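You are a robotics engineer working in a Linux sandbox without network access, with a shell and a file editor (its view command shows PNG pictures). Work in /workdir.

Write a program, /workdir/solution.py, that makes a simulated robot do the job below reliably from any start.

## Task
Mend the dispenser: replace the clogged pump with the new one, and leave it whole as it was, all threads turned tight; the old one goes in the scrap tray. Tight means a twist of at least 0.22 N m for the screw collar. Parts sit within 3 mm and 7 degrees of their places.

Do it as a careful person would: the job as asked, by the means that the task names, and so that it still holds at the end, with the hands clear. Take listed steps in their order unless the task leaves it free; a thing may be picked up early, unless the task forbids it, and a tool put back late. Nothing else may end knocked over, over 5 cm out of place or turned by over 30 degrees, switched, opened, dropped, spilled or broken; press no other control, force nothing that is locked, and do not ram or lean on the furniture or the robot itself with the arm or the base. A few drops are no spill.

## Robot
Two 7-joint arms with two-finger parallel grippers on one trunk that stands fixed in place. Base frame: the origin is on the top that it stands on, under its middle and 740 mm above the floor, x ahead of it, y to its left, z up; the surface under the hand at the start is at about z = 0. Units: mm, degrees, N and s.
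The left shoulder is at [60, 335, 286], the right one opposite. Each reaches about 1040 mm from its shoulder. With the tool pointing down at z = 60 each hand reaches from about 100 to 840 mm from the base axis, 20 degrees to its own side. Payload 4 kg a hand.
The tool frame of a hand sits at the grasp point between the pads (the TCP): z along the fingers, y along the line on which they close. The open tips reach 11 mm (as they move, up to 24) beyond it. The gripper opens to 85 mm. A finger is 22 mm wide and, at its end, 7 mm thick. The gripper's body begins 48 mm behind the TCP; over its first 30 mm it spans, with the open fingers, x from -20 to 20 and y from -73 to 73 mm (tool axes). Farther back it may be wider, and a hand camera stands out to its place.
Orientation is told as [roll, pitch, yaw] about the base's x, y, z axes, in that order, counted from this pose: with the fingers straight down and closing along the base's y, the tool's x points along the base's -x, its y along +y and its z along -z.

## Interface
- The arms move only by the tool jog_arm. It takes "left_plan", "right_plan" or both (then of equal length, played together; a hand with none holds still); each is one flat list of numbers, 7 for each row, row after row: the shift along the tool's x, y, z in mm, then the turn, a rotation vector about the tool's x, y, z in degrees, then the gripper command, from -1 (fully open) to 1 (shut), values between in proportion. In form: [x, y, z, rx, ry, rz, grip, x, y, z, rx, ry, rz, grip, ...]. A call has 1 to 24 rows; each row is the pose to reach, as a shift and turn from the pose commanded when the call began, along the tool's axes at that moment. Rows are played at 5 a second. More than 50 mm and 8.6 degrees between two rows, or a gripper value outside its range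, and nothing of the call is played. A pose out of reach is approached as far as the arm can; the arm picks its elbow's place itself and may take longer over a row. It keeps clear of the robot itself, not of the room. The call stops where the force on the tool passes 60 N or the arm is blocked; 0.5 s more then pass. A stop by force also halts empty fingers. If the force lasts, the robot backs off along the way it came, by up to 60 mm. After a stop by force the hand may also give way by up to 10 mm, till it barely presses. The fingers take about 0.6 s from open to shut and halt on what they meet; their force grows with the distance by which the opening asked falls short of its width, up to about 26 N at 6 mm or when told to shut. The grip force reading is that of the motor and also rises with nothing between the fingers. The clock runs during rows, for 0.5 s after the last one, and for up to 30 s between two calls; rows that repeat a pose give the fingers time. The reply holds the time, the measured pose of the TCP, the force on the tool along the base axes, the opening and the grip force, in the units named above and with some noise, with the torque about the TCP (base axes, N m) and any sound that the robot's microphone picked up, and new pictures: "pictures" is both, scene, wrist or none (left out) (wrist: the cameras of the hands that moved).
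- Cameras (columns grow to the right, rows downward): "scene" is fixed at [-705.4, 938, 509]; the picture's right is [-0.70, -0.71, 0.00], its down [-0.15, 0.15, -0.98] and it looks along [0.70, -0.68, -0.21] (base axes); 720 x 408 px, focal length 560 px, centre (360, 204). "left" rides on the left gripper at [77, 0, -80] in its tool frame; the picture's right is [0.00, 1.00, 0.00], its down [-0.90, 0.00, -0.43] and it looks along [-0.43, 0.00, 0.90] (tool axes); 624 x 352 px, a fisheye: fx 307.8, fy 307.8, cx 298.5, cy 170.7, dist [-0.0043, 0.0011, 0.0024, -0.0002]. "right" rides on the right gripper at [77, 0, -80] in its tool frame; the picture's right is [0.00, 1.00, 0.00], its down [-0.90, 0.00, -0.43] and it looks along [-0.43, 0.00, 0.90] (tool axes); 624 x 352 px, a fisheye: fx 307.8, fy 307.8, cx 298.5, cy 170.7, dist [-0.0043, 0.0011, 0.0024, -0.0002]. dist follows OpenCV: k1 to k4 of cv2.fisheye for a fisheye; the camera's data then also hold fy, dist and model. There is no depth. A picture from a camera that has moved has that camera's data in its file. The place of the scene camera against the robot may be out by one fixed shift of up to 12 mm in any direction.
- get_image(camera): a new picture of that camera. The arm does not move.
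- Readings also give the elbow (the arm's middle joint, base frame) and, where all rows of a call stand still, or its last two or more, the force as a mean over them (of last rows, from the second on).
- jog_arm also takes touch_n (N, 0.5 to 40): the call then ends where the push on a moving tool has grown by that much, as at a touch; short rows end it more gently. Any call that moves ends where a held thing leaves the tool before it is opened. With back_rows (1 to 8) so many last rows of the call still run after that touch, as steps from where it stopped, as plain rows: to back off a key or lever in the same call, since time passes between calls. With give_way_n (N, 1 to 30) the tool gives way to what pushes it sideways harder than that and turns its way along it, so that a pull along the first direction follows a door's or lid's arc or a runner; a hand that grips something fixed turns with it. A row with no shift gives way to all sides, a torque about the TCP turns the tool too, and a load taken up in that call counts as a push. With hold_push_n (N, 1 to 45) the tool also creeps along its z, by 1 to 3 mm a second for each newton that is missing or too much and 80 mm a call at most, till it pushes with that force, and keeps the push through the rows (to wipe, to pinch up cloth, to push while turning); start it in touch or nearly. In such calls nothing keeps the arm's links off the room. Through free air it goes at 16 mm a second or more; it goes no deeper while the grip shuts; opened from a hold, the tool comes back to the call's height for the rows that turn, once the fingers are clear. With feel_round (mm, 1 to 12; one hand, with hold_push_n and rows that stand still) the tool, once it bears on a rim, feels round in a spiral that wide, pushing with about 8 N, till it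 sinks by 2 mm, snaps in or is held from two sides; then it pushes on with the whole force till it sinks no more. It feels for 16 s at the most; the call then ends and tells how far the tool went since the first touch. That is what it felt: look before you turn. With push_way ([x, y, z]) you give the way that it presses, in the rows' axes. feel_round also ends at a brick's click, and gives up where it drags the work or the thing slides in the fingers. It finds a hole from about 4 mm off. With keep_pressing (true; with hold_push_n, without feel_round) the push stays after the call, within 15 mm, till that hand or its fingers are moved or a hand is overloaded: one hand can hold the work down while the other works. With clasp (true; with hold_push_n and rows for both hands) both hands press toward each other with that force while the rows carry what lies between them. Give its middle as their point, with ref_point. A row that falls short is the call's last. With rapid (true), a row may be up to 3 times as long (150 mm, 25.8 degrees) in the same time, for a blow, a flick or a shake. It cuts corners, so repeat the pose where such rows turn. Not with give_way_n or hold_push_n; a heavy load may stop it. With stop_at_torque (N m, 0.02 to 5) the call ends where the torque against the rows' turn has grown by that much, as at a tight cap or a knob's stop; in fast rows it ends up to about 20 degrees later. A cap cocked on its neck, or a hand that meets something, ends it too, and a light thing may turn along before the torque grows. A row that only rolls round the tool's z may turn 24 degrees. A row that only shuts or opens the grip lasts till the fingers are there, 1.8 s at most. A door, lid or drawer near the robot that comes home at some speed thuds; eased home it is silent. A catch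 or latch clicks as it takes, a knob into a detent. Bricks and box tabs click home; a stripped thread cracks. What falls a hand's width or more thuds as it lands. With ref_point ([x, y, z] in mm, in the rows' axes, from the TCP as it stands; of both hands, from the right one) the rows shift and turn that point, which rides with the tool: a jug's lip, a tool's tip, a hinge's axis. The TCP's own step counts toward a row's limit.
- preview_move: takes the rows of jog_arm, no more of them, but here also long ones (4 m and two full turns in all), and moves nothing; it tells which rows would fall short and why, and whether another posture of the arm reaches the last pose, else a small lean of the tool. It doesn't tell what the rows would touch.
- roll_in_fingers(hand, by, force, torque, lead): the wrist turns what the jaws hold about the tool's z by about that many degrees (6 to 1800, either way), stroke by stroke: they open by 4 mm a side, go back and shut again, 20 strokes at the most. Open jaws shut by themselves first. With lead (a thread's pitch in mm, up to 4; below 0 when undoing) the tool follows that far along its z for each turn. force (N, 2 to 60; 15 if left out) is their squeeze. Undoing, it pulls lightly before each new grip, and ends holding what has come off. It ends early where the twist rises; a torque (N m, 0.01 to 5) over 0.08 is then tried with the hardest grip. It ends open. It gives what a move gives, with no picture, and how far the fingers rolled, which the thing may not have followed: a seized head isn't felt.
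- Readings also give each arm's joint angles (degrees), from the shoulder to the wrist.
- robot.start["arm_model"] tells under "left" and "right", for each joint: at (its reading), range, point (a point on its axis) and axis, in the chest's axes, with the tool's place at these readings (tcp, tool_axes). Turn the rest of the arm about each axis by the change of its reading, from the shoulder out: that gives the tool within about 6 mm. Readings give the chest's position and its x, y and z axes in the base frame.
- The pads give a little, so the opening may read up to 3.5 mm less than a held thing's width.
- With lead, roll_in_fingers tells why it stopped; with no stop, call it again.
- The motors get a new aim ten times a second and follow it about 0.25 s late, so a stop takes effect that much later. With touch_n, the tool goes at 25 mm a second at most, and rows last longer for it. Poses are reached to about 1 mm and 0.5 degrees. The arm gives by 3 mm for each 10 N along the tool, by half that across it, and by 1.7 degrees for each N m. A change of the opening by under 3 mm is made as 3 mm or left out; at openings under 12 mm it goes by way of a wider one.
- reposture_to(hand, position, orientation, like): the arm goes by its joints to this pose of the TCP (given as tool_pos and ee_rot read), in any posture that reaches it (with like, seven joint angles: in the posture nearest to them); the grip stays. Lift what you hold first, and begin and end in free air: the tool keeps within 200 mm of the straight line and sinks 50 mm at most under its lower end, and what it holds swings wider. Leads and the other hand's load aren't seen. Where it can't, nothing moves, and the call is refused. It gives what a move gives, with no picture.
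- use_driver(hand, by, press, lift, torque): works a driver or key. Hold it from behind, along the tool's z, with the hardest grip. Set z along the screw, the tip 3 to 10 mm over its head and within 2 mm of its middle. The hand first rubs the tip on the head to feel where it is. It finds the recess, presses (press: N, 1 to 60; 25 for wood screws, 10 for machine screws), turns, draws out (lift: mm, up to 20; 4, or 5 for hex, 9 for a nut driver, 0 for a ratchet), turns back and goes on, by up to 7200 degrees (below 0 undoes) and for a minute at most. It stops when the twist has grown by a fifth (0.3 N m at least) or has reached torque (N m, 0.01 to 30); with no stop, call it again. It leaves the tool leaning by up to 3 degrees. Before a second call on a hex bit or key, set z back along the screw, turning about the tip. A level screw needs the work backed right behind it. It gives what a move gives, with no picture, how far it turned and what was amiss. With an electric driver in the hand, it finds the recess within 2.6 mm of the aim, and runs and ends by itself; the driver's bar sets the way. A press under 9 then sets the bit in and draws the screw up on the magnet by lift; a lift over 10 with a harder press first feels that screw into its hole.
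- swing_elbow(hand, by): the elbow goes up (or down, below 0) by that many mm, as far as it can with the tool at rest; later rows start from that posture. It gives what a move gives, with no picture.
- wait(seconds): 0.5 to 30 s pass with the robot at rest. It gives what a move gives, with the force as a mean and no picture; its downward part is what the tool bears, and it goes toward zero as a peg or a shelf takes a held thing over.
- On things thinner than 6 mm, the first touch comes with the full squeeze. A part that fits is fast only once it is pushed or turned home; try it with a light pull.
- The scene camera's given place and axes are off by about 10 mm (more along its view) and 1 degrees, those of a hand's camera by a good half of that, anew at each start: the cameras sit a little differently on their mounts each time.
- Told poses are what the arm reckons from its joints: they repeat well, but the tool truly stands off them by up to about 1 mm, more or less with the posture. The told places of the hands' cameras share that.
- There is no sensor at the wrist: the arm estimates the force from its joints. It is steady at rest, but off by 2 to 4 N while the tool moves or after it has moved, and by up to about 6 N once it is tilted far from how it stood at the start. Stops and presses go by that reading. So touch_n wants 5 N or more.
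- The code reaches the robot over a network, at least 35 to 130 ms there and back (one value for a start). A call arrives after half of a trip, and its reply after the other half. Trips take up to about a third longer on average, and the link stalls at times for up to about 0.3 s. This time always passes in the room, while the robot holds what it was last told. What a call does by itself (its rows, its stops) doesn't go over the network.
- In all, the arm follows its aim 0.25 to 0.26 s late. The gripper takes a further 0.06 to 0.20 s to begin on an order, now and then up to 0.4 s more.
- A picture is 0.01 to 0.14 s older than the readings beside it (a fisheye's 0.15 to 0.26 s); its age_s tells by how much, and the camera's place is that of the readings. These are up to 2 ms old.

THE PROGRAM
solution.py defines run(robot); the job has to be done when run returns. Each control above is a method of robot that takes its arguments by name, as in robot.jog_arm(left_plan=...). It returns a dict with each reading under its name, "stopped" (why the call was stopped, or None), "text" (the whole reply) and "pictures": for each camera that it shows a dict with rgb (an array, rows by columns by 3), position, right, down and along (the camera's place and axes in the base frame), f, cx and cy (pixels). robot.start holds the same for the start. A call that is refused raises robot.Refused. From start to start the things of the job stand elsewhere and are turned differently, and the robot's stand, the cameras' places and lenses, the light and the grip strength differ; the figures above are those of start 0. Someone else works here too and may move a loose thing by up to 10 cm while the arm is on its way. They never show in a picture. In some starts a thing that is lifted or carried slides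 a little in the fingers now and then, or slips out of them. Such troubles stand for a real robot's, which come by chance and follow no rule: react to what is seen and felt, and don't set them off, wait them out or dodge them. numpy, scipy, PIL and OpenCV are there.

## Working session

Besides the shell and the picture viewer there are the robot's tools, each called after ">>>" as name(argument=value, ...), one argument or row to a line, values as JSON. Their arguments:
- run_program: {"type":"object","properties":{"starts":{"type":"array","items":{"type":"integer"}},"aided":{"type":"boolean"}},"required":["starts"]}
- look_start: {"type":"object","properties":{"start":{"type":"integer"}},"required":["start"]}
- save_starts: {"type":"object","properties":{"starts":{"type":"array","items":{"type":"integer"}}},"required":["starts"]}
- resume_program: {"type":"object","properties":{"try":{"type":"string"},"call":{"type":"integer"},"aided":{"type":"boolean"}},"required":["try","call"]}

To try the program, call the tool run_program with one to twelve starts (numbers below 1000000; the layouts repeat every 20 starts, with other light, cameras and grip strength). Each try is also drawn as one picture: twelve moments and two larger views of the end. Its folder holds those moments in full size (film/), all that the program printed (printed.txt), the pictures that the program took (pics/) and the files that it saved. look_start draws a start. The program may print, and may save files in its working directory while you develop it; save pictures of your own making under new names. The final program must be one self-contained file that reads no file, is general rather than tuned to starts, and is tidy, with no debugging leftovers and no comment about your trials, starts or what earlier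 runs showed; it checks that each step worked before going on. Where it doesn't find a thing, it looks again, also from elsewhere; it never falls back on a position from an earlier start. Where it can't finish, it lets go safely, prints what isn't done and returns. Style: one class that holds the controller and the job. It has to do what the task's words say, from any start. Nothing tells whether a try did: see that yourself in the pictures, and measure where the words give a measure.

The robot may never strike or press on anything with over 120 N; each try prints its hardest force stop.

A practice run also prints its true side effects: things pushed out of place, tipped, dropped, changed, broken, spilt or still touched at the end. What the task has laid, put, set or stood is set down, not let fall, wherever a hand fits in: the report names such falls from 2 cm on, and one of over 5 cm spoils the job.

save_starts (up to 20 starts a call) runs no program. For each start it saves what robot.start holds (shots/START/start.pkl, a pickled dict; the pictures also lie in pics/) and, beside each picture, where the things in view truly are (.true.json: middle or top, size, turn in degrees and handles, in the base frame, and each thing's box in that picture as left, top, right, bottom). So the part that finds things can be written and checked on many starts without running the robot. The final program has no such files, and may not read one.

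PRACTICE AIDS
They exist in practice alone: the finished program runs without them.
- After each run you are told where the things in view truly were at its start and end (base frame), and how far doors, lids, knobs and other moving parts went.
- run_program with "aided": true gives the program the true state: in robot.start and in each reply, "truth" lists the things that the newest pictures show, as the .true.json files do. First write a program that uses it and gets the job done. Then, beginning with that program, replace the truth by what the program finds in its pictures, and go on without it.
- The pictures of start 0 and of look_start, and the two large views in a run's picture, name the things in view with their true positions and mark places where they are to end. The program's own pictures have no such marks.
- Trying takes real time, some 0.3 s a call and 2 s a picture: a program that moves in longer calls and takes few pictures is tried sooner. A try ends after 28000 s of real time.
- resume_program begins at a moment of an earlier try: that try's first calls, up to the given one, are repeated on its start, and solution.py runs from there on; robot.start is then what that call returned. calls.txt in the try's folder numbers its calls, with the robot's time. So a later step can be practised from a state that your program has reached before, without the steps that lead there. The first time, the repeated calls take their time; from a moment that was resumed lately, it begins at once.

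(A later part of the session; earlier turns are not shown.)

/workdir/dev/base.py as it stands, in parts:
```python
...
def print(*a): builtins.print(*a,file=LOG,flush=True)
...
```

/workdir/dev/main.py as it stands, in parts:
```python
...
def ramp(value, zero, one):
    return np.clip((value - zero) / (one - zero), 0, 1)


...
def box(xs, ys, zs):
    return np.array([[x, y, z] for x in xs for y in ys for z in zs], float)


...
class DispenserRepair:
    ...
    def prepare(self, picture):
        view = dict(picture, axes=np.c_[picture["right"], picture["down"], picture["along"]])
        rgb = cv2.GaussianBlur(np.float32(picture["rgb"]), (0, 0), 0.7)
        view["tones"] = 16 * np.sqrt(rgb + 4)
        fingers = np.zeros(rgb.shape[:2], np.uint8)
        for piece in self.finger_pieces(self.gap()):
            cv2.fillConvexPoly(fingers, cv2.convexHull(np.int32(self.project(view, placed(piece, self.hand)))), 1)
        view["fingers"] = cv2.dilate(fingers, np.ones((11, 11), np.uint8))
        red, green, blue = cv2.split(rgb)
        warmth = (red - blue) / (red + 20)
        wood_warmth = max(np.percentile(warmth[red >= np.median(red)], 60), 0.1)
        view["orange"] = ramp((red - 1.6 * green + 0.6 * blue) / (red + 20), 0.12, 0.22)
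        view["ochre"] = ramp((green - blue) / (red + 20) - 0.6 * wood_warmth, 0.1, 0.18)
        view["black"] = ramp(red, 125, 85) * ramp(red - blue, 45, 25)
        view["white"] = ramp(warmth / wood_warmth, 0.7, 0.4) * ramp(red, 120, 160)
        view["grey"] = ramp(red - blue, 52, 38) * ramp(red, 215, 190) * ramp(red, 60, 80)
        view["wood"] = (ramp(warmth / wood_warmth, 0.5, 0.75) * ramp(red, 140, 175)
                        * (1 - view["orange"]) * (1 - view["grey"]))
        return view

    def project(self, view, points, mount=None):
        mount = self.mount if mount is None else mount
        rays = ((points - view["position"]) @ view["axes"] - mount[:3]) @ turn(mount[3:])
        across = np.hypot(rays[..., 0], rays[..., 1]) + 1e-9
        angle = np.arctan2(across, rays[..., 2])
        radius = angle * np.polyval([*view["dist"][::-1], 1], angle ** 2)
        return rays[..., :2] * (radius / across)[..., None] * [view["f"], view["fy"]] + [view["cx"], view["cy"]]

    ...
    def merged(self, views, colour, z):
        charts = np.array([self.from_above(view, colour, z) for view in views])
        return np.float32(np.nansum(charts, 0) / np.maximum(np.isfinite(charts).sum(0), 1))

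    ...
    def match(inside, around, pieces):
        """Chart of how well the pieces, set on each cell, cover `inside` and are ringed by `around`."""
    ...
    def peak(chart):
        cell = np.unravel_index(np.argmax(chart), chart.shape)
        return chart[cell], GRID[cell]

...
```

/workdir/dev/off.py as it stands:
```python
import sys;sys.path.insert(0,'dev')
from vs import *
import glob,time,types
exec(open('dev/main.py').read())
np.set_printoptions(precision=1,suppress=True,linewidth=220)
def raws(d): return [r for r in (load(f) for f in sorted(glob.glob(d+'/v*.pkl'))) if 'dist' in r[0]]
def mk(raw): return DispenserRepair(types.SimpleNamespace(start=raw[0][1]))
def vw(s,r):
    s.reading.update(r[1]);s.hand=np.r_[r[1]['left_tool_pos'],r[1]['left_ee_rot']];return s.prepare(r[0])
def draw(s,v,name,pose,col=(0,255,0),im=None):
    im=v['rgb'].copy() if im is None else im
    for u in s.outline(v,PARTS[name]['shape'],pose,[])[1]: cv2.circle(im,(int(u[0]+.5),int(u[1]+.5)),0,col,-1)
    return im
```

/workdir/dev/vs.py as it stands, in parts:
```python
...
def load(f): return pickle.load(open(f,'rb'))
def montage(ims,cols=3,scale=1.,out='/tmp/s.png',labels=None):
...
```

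View /tmp/s.png

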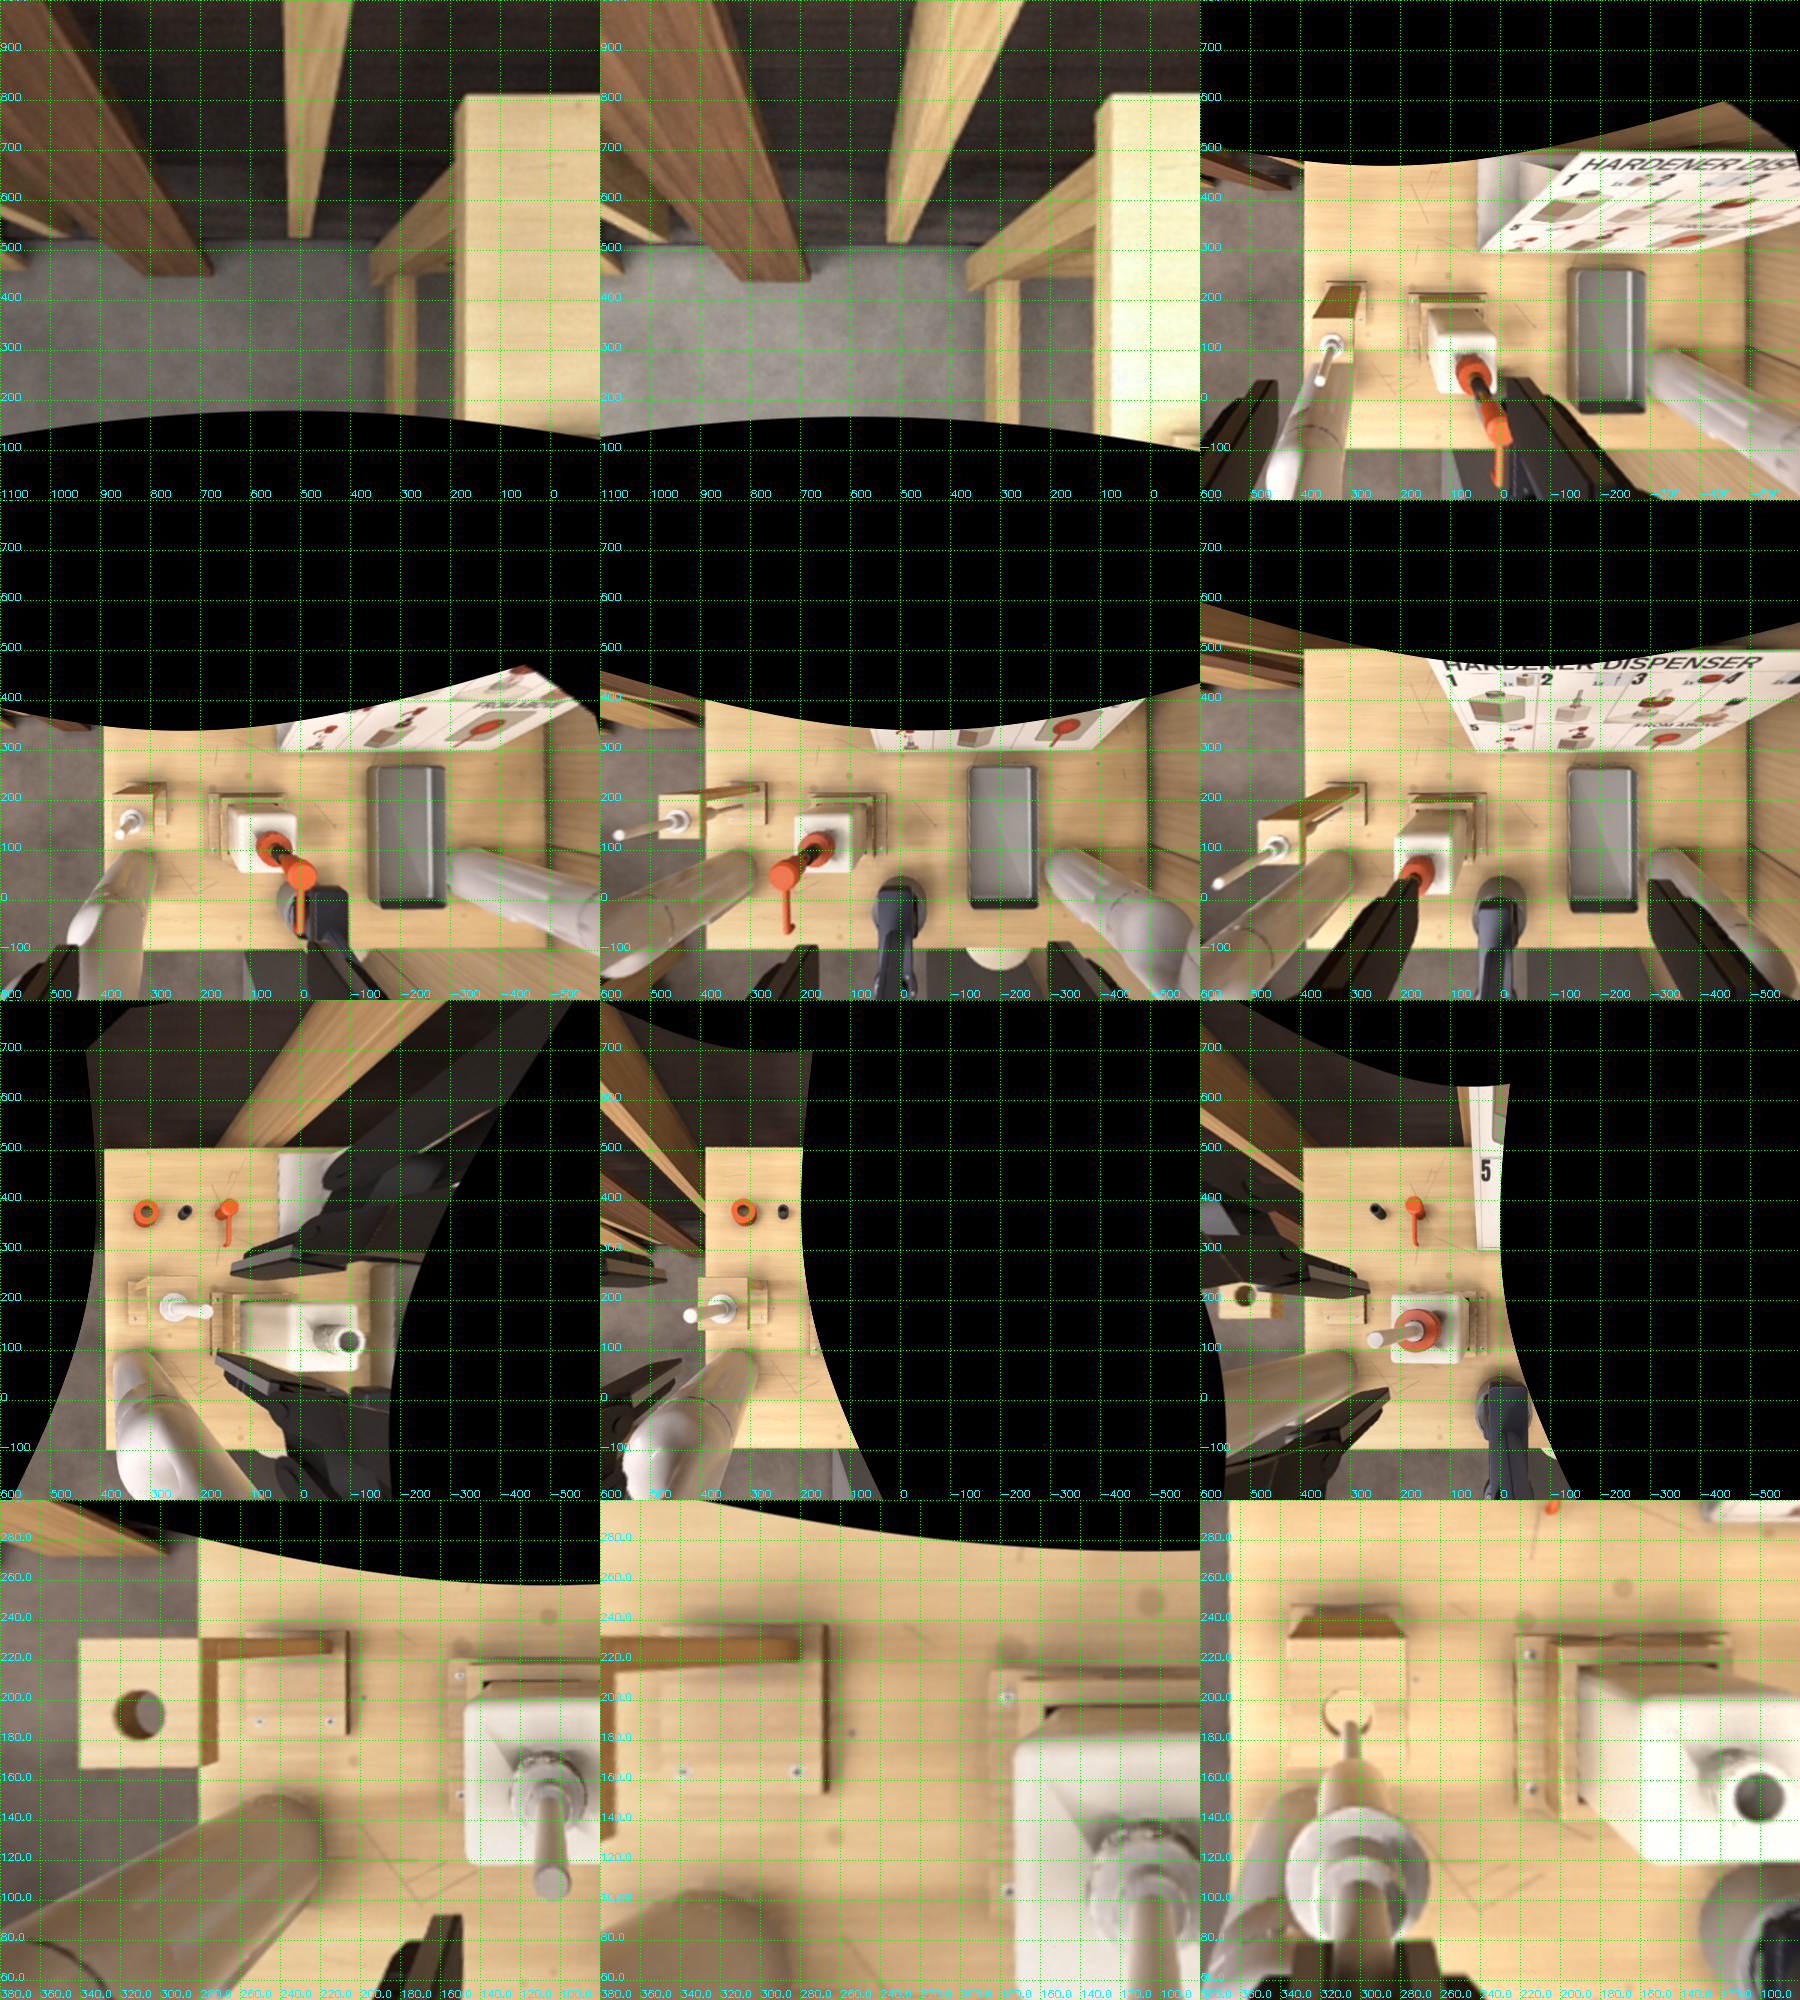

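```bash
cd /workdir; cat > dev/t7.py <<'E'
exec(open('dev/off.py').read())
def lab(v):
    C=dict(orange=(1,.2,0),ochre=(1,1,0),black=(0,0,1),white=(1,1,1),grey=(0,.6,.6),wood=(.2,.4,0))
    return np.clip(sum(v[k][...,None]*np.array(c) for k,c in C.items()),0,1)*(1-.7*v['fingers'][...,None])
if __name__=='__main__':
  ims=[]
  for k in (8,12,7,19):
    raw=raws(f'runs/013_start{k}');s=mk(raw)
    for i in (0,2,18,25): ims.append(lab(vw(s,raw[i])))
  for k in (0,3,5,18):
    d=pickle.load(open(f'shots/{k}/start.pkl','rb'));ims.append(lab(vw(s,(d['pictures']['left'],d))))
  montage(ims,4,.78)
E
python3 dev/t7.py
```

```text
(no output)
```

View /tmp/s.png

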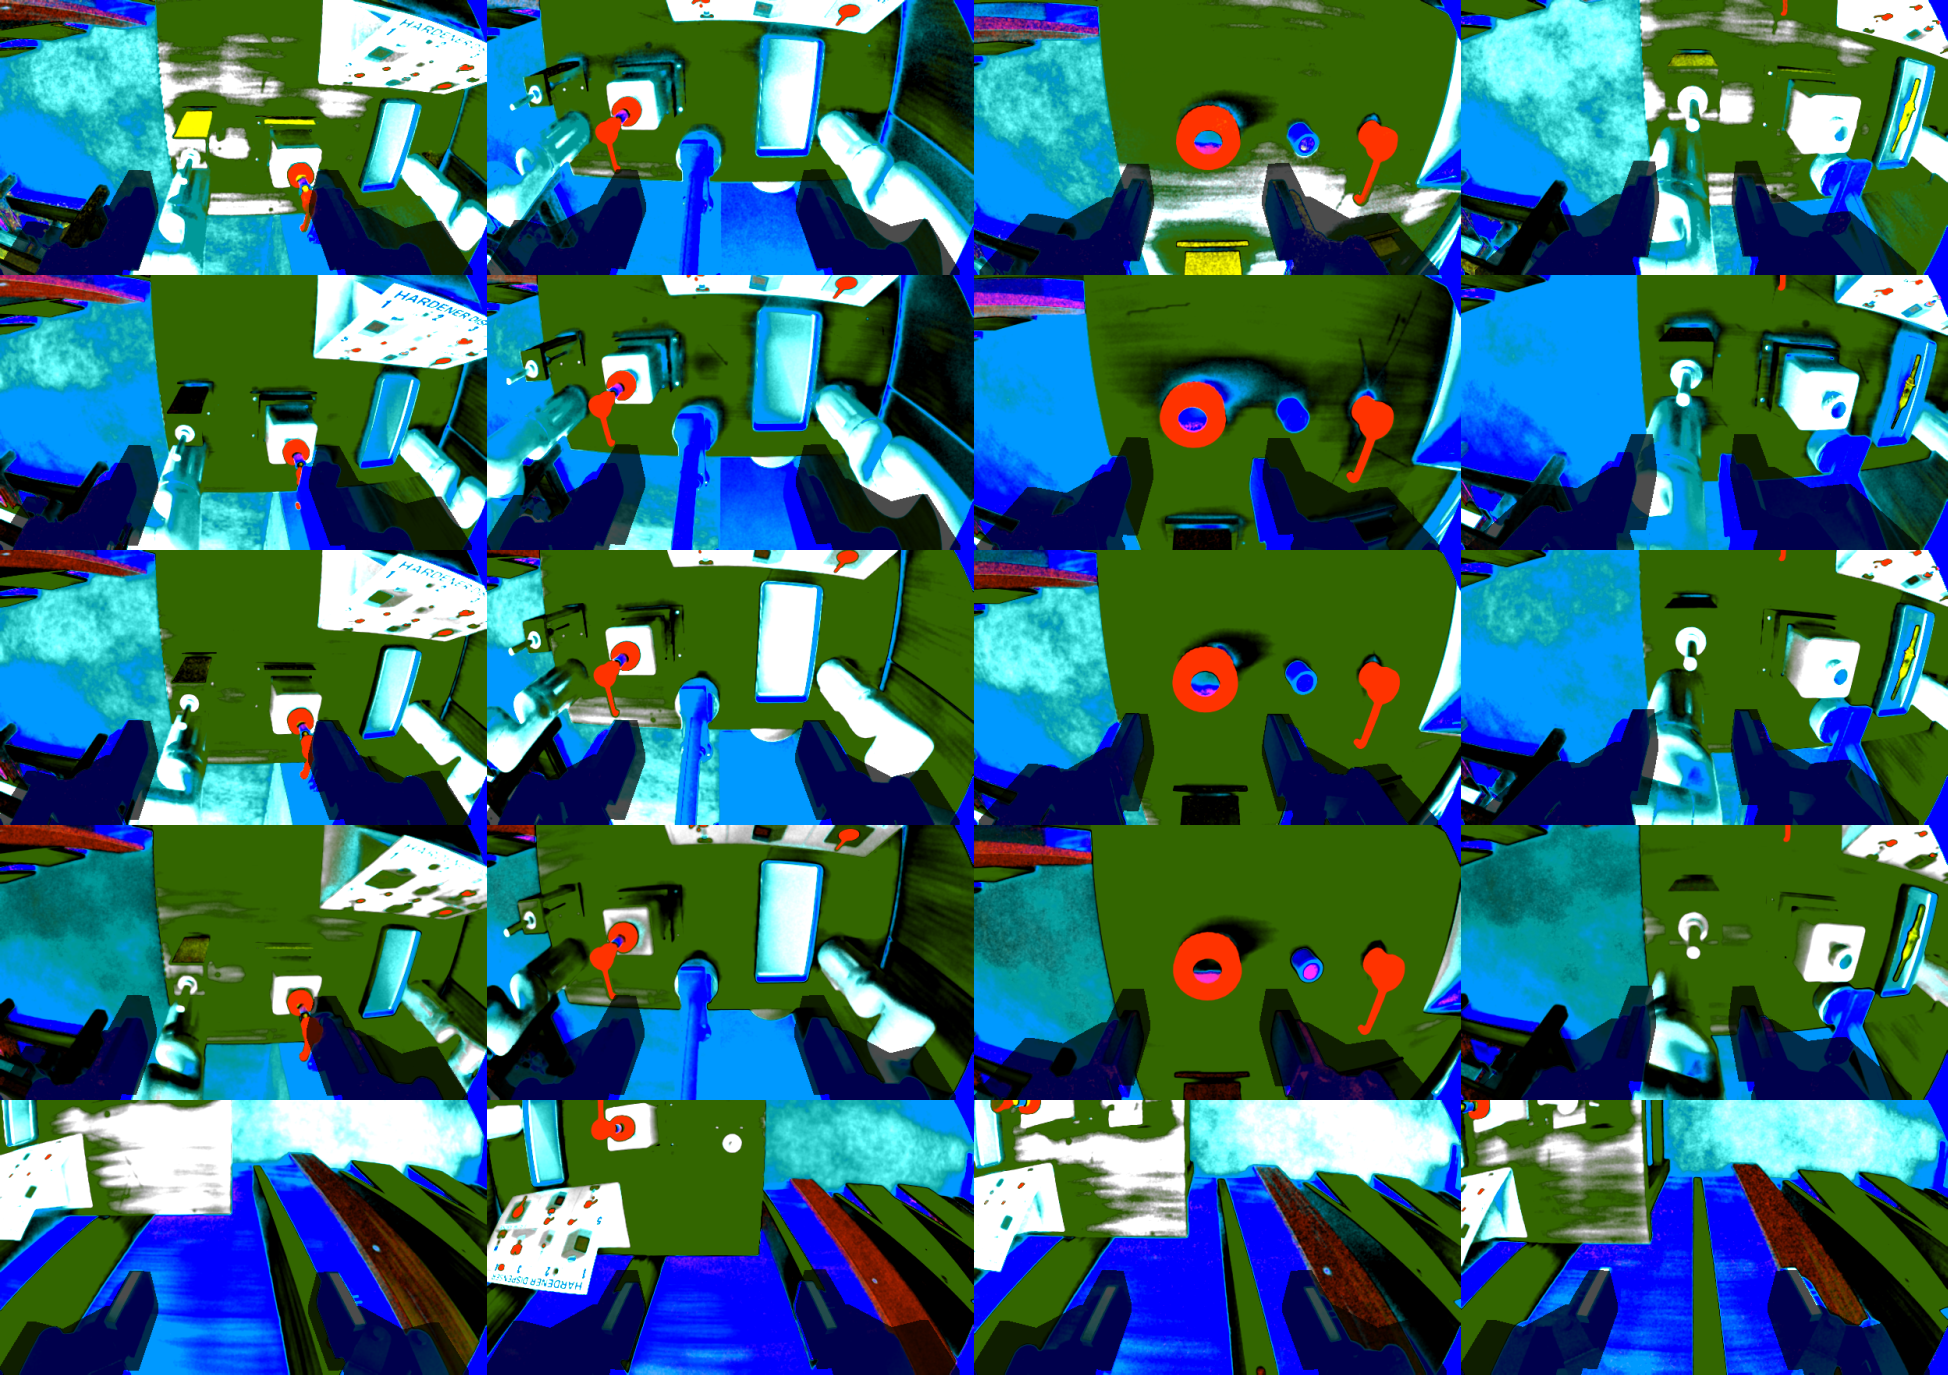

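```bash
cd /workdir; python3 - <<'E'
s=open('dev/main.py').read()
a=s.index('        red, green, blue = cv2.split(rgb)');b=s.index('    def project(self')
s=s[:a]+'''        return dict(view, **self.colours(*cv2.split(rgb)))

    @staticmethod
    def colours(red, green, blue):
        """How much each pixel looks like each colour, from 0 to 1, whatever the exposure and colour cast."""
        top = np.percentile(red, 99)
        warmth = (red - blue) / (red + 20)
        wood_warmth = max(np.percentile(warmth[red >= np.median(red)], 70), 0.18)
        warm = ramp(warmth / wood_warmth, 0.45, 0.7)
        if np.mean(red > top - 10) > 0.12:
            # Overexposed wood keeps only a tinge of yellow.
            warm = np.maximum(warm, ramp(green - blue, 5, 11) * ramp(top - green, 22, 12))
        orange = ramp((red - 1.6 * green + 0.6 * blue) / (red + 20), 0.12, 0.22) * ramp(red, 40, 70)
        grey = ramp(red - blue, 50, 36) * ramp(red / top, 0.85, 0.75)
        return dict(orange=orange, grey=grey * ramp(red, 50, 70),
                    ochre=ramp((green - blue) / (red + 20) - 0.6 * wood_warmth, 0.08, 0.15),
                    black=ramp(red, 125, 85) * ramp(red - blue, 45, 25),
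                    white=(1 - warm) * ramp(red / top, 0.55, 0.7),
                    wood=warm * ramp(red / top, 0.45, 0.6) * (1 - orange) * (1 - grey))

'''+s[b:]
open('dev/main.py','w').write(s)
E
cat > dev/t8.py <<'E'
exec(open('dev/t7.py').read().split("if __name__")[0])
M=pickle.load(open('/tmp/M.pkl','rb'));ims=[]
for k in (8,12):
    d=f'runs/013_start{k}';raw=raws(d);s=mk(raw);s.mount=M[d];vs=[vw(s,r) for r in raw[:4]]
    w=s.merged(vs,'wood',32);g=s.merged(vs,'grey',16)
    m=s.match((1-w+g)/2,w,[box((-130,130),(-60,60),[0])]);print(s.peak(m))
    ims+=[w,g,m,lab(vs[0]),lab(vw(s,raw[18])),lab(vw(s,raw[25]))]
montage(ims,3)
E
python3 dev/t8.py
```

```text
(np.float32(0.50747895), array([ 137.5, -195. ]))
(np.float32(0.4689132), array([ 135. , -172.5]))
```

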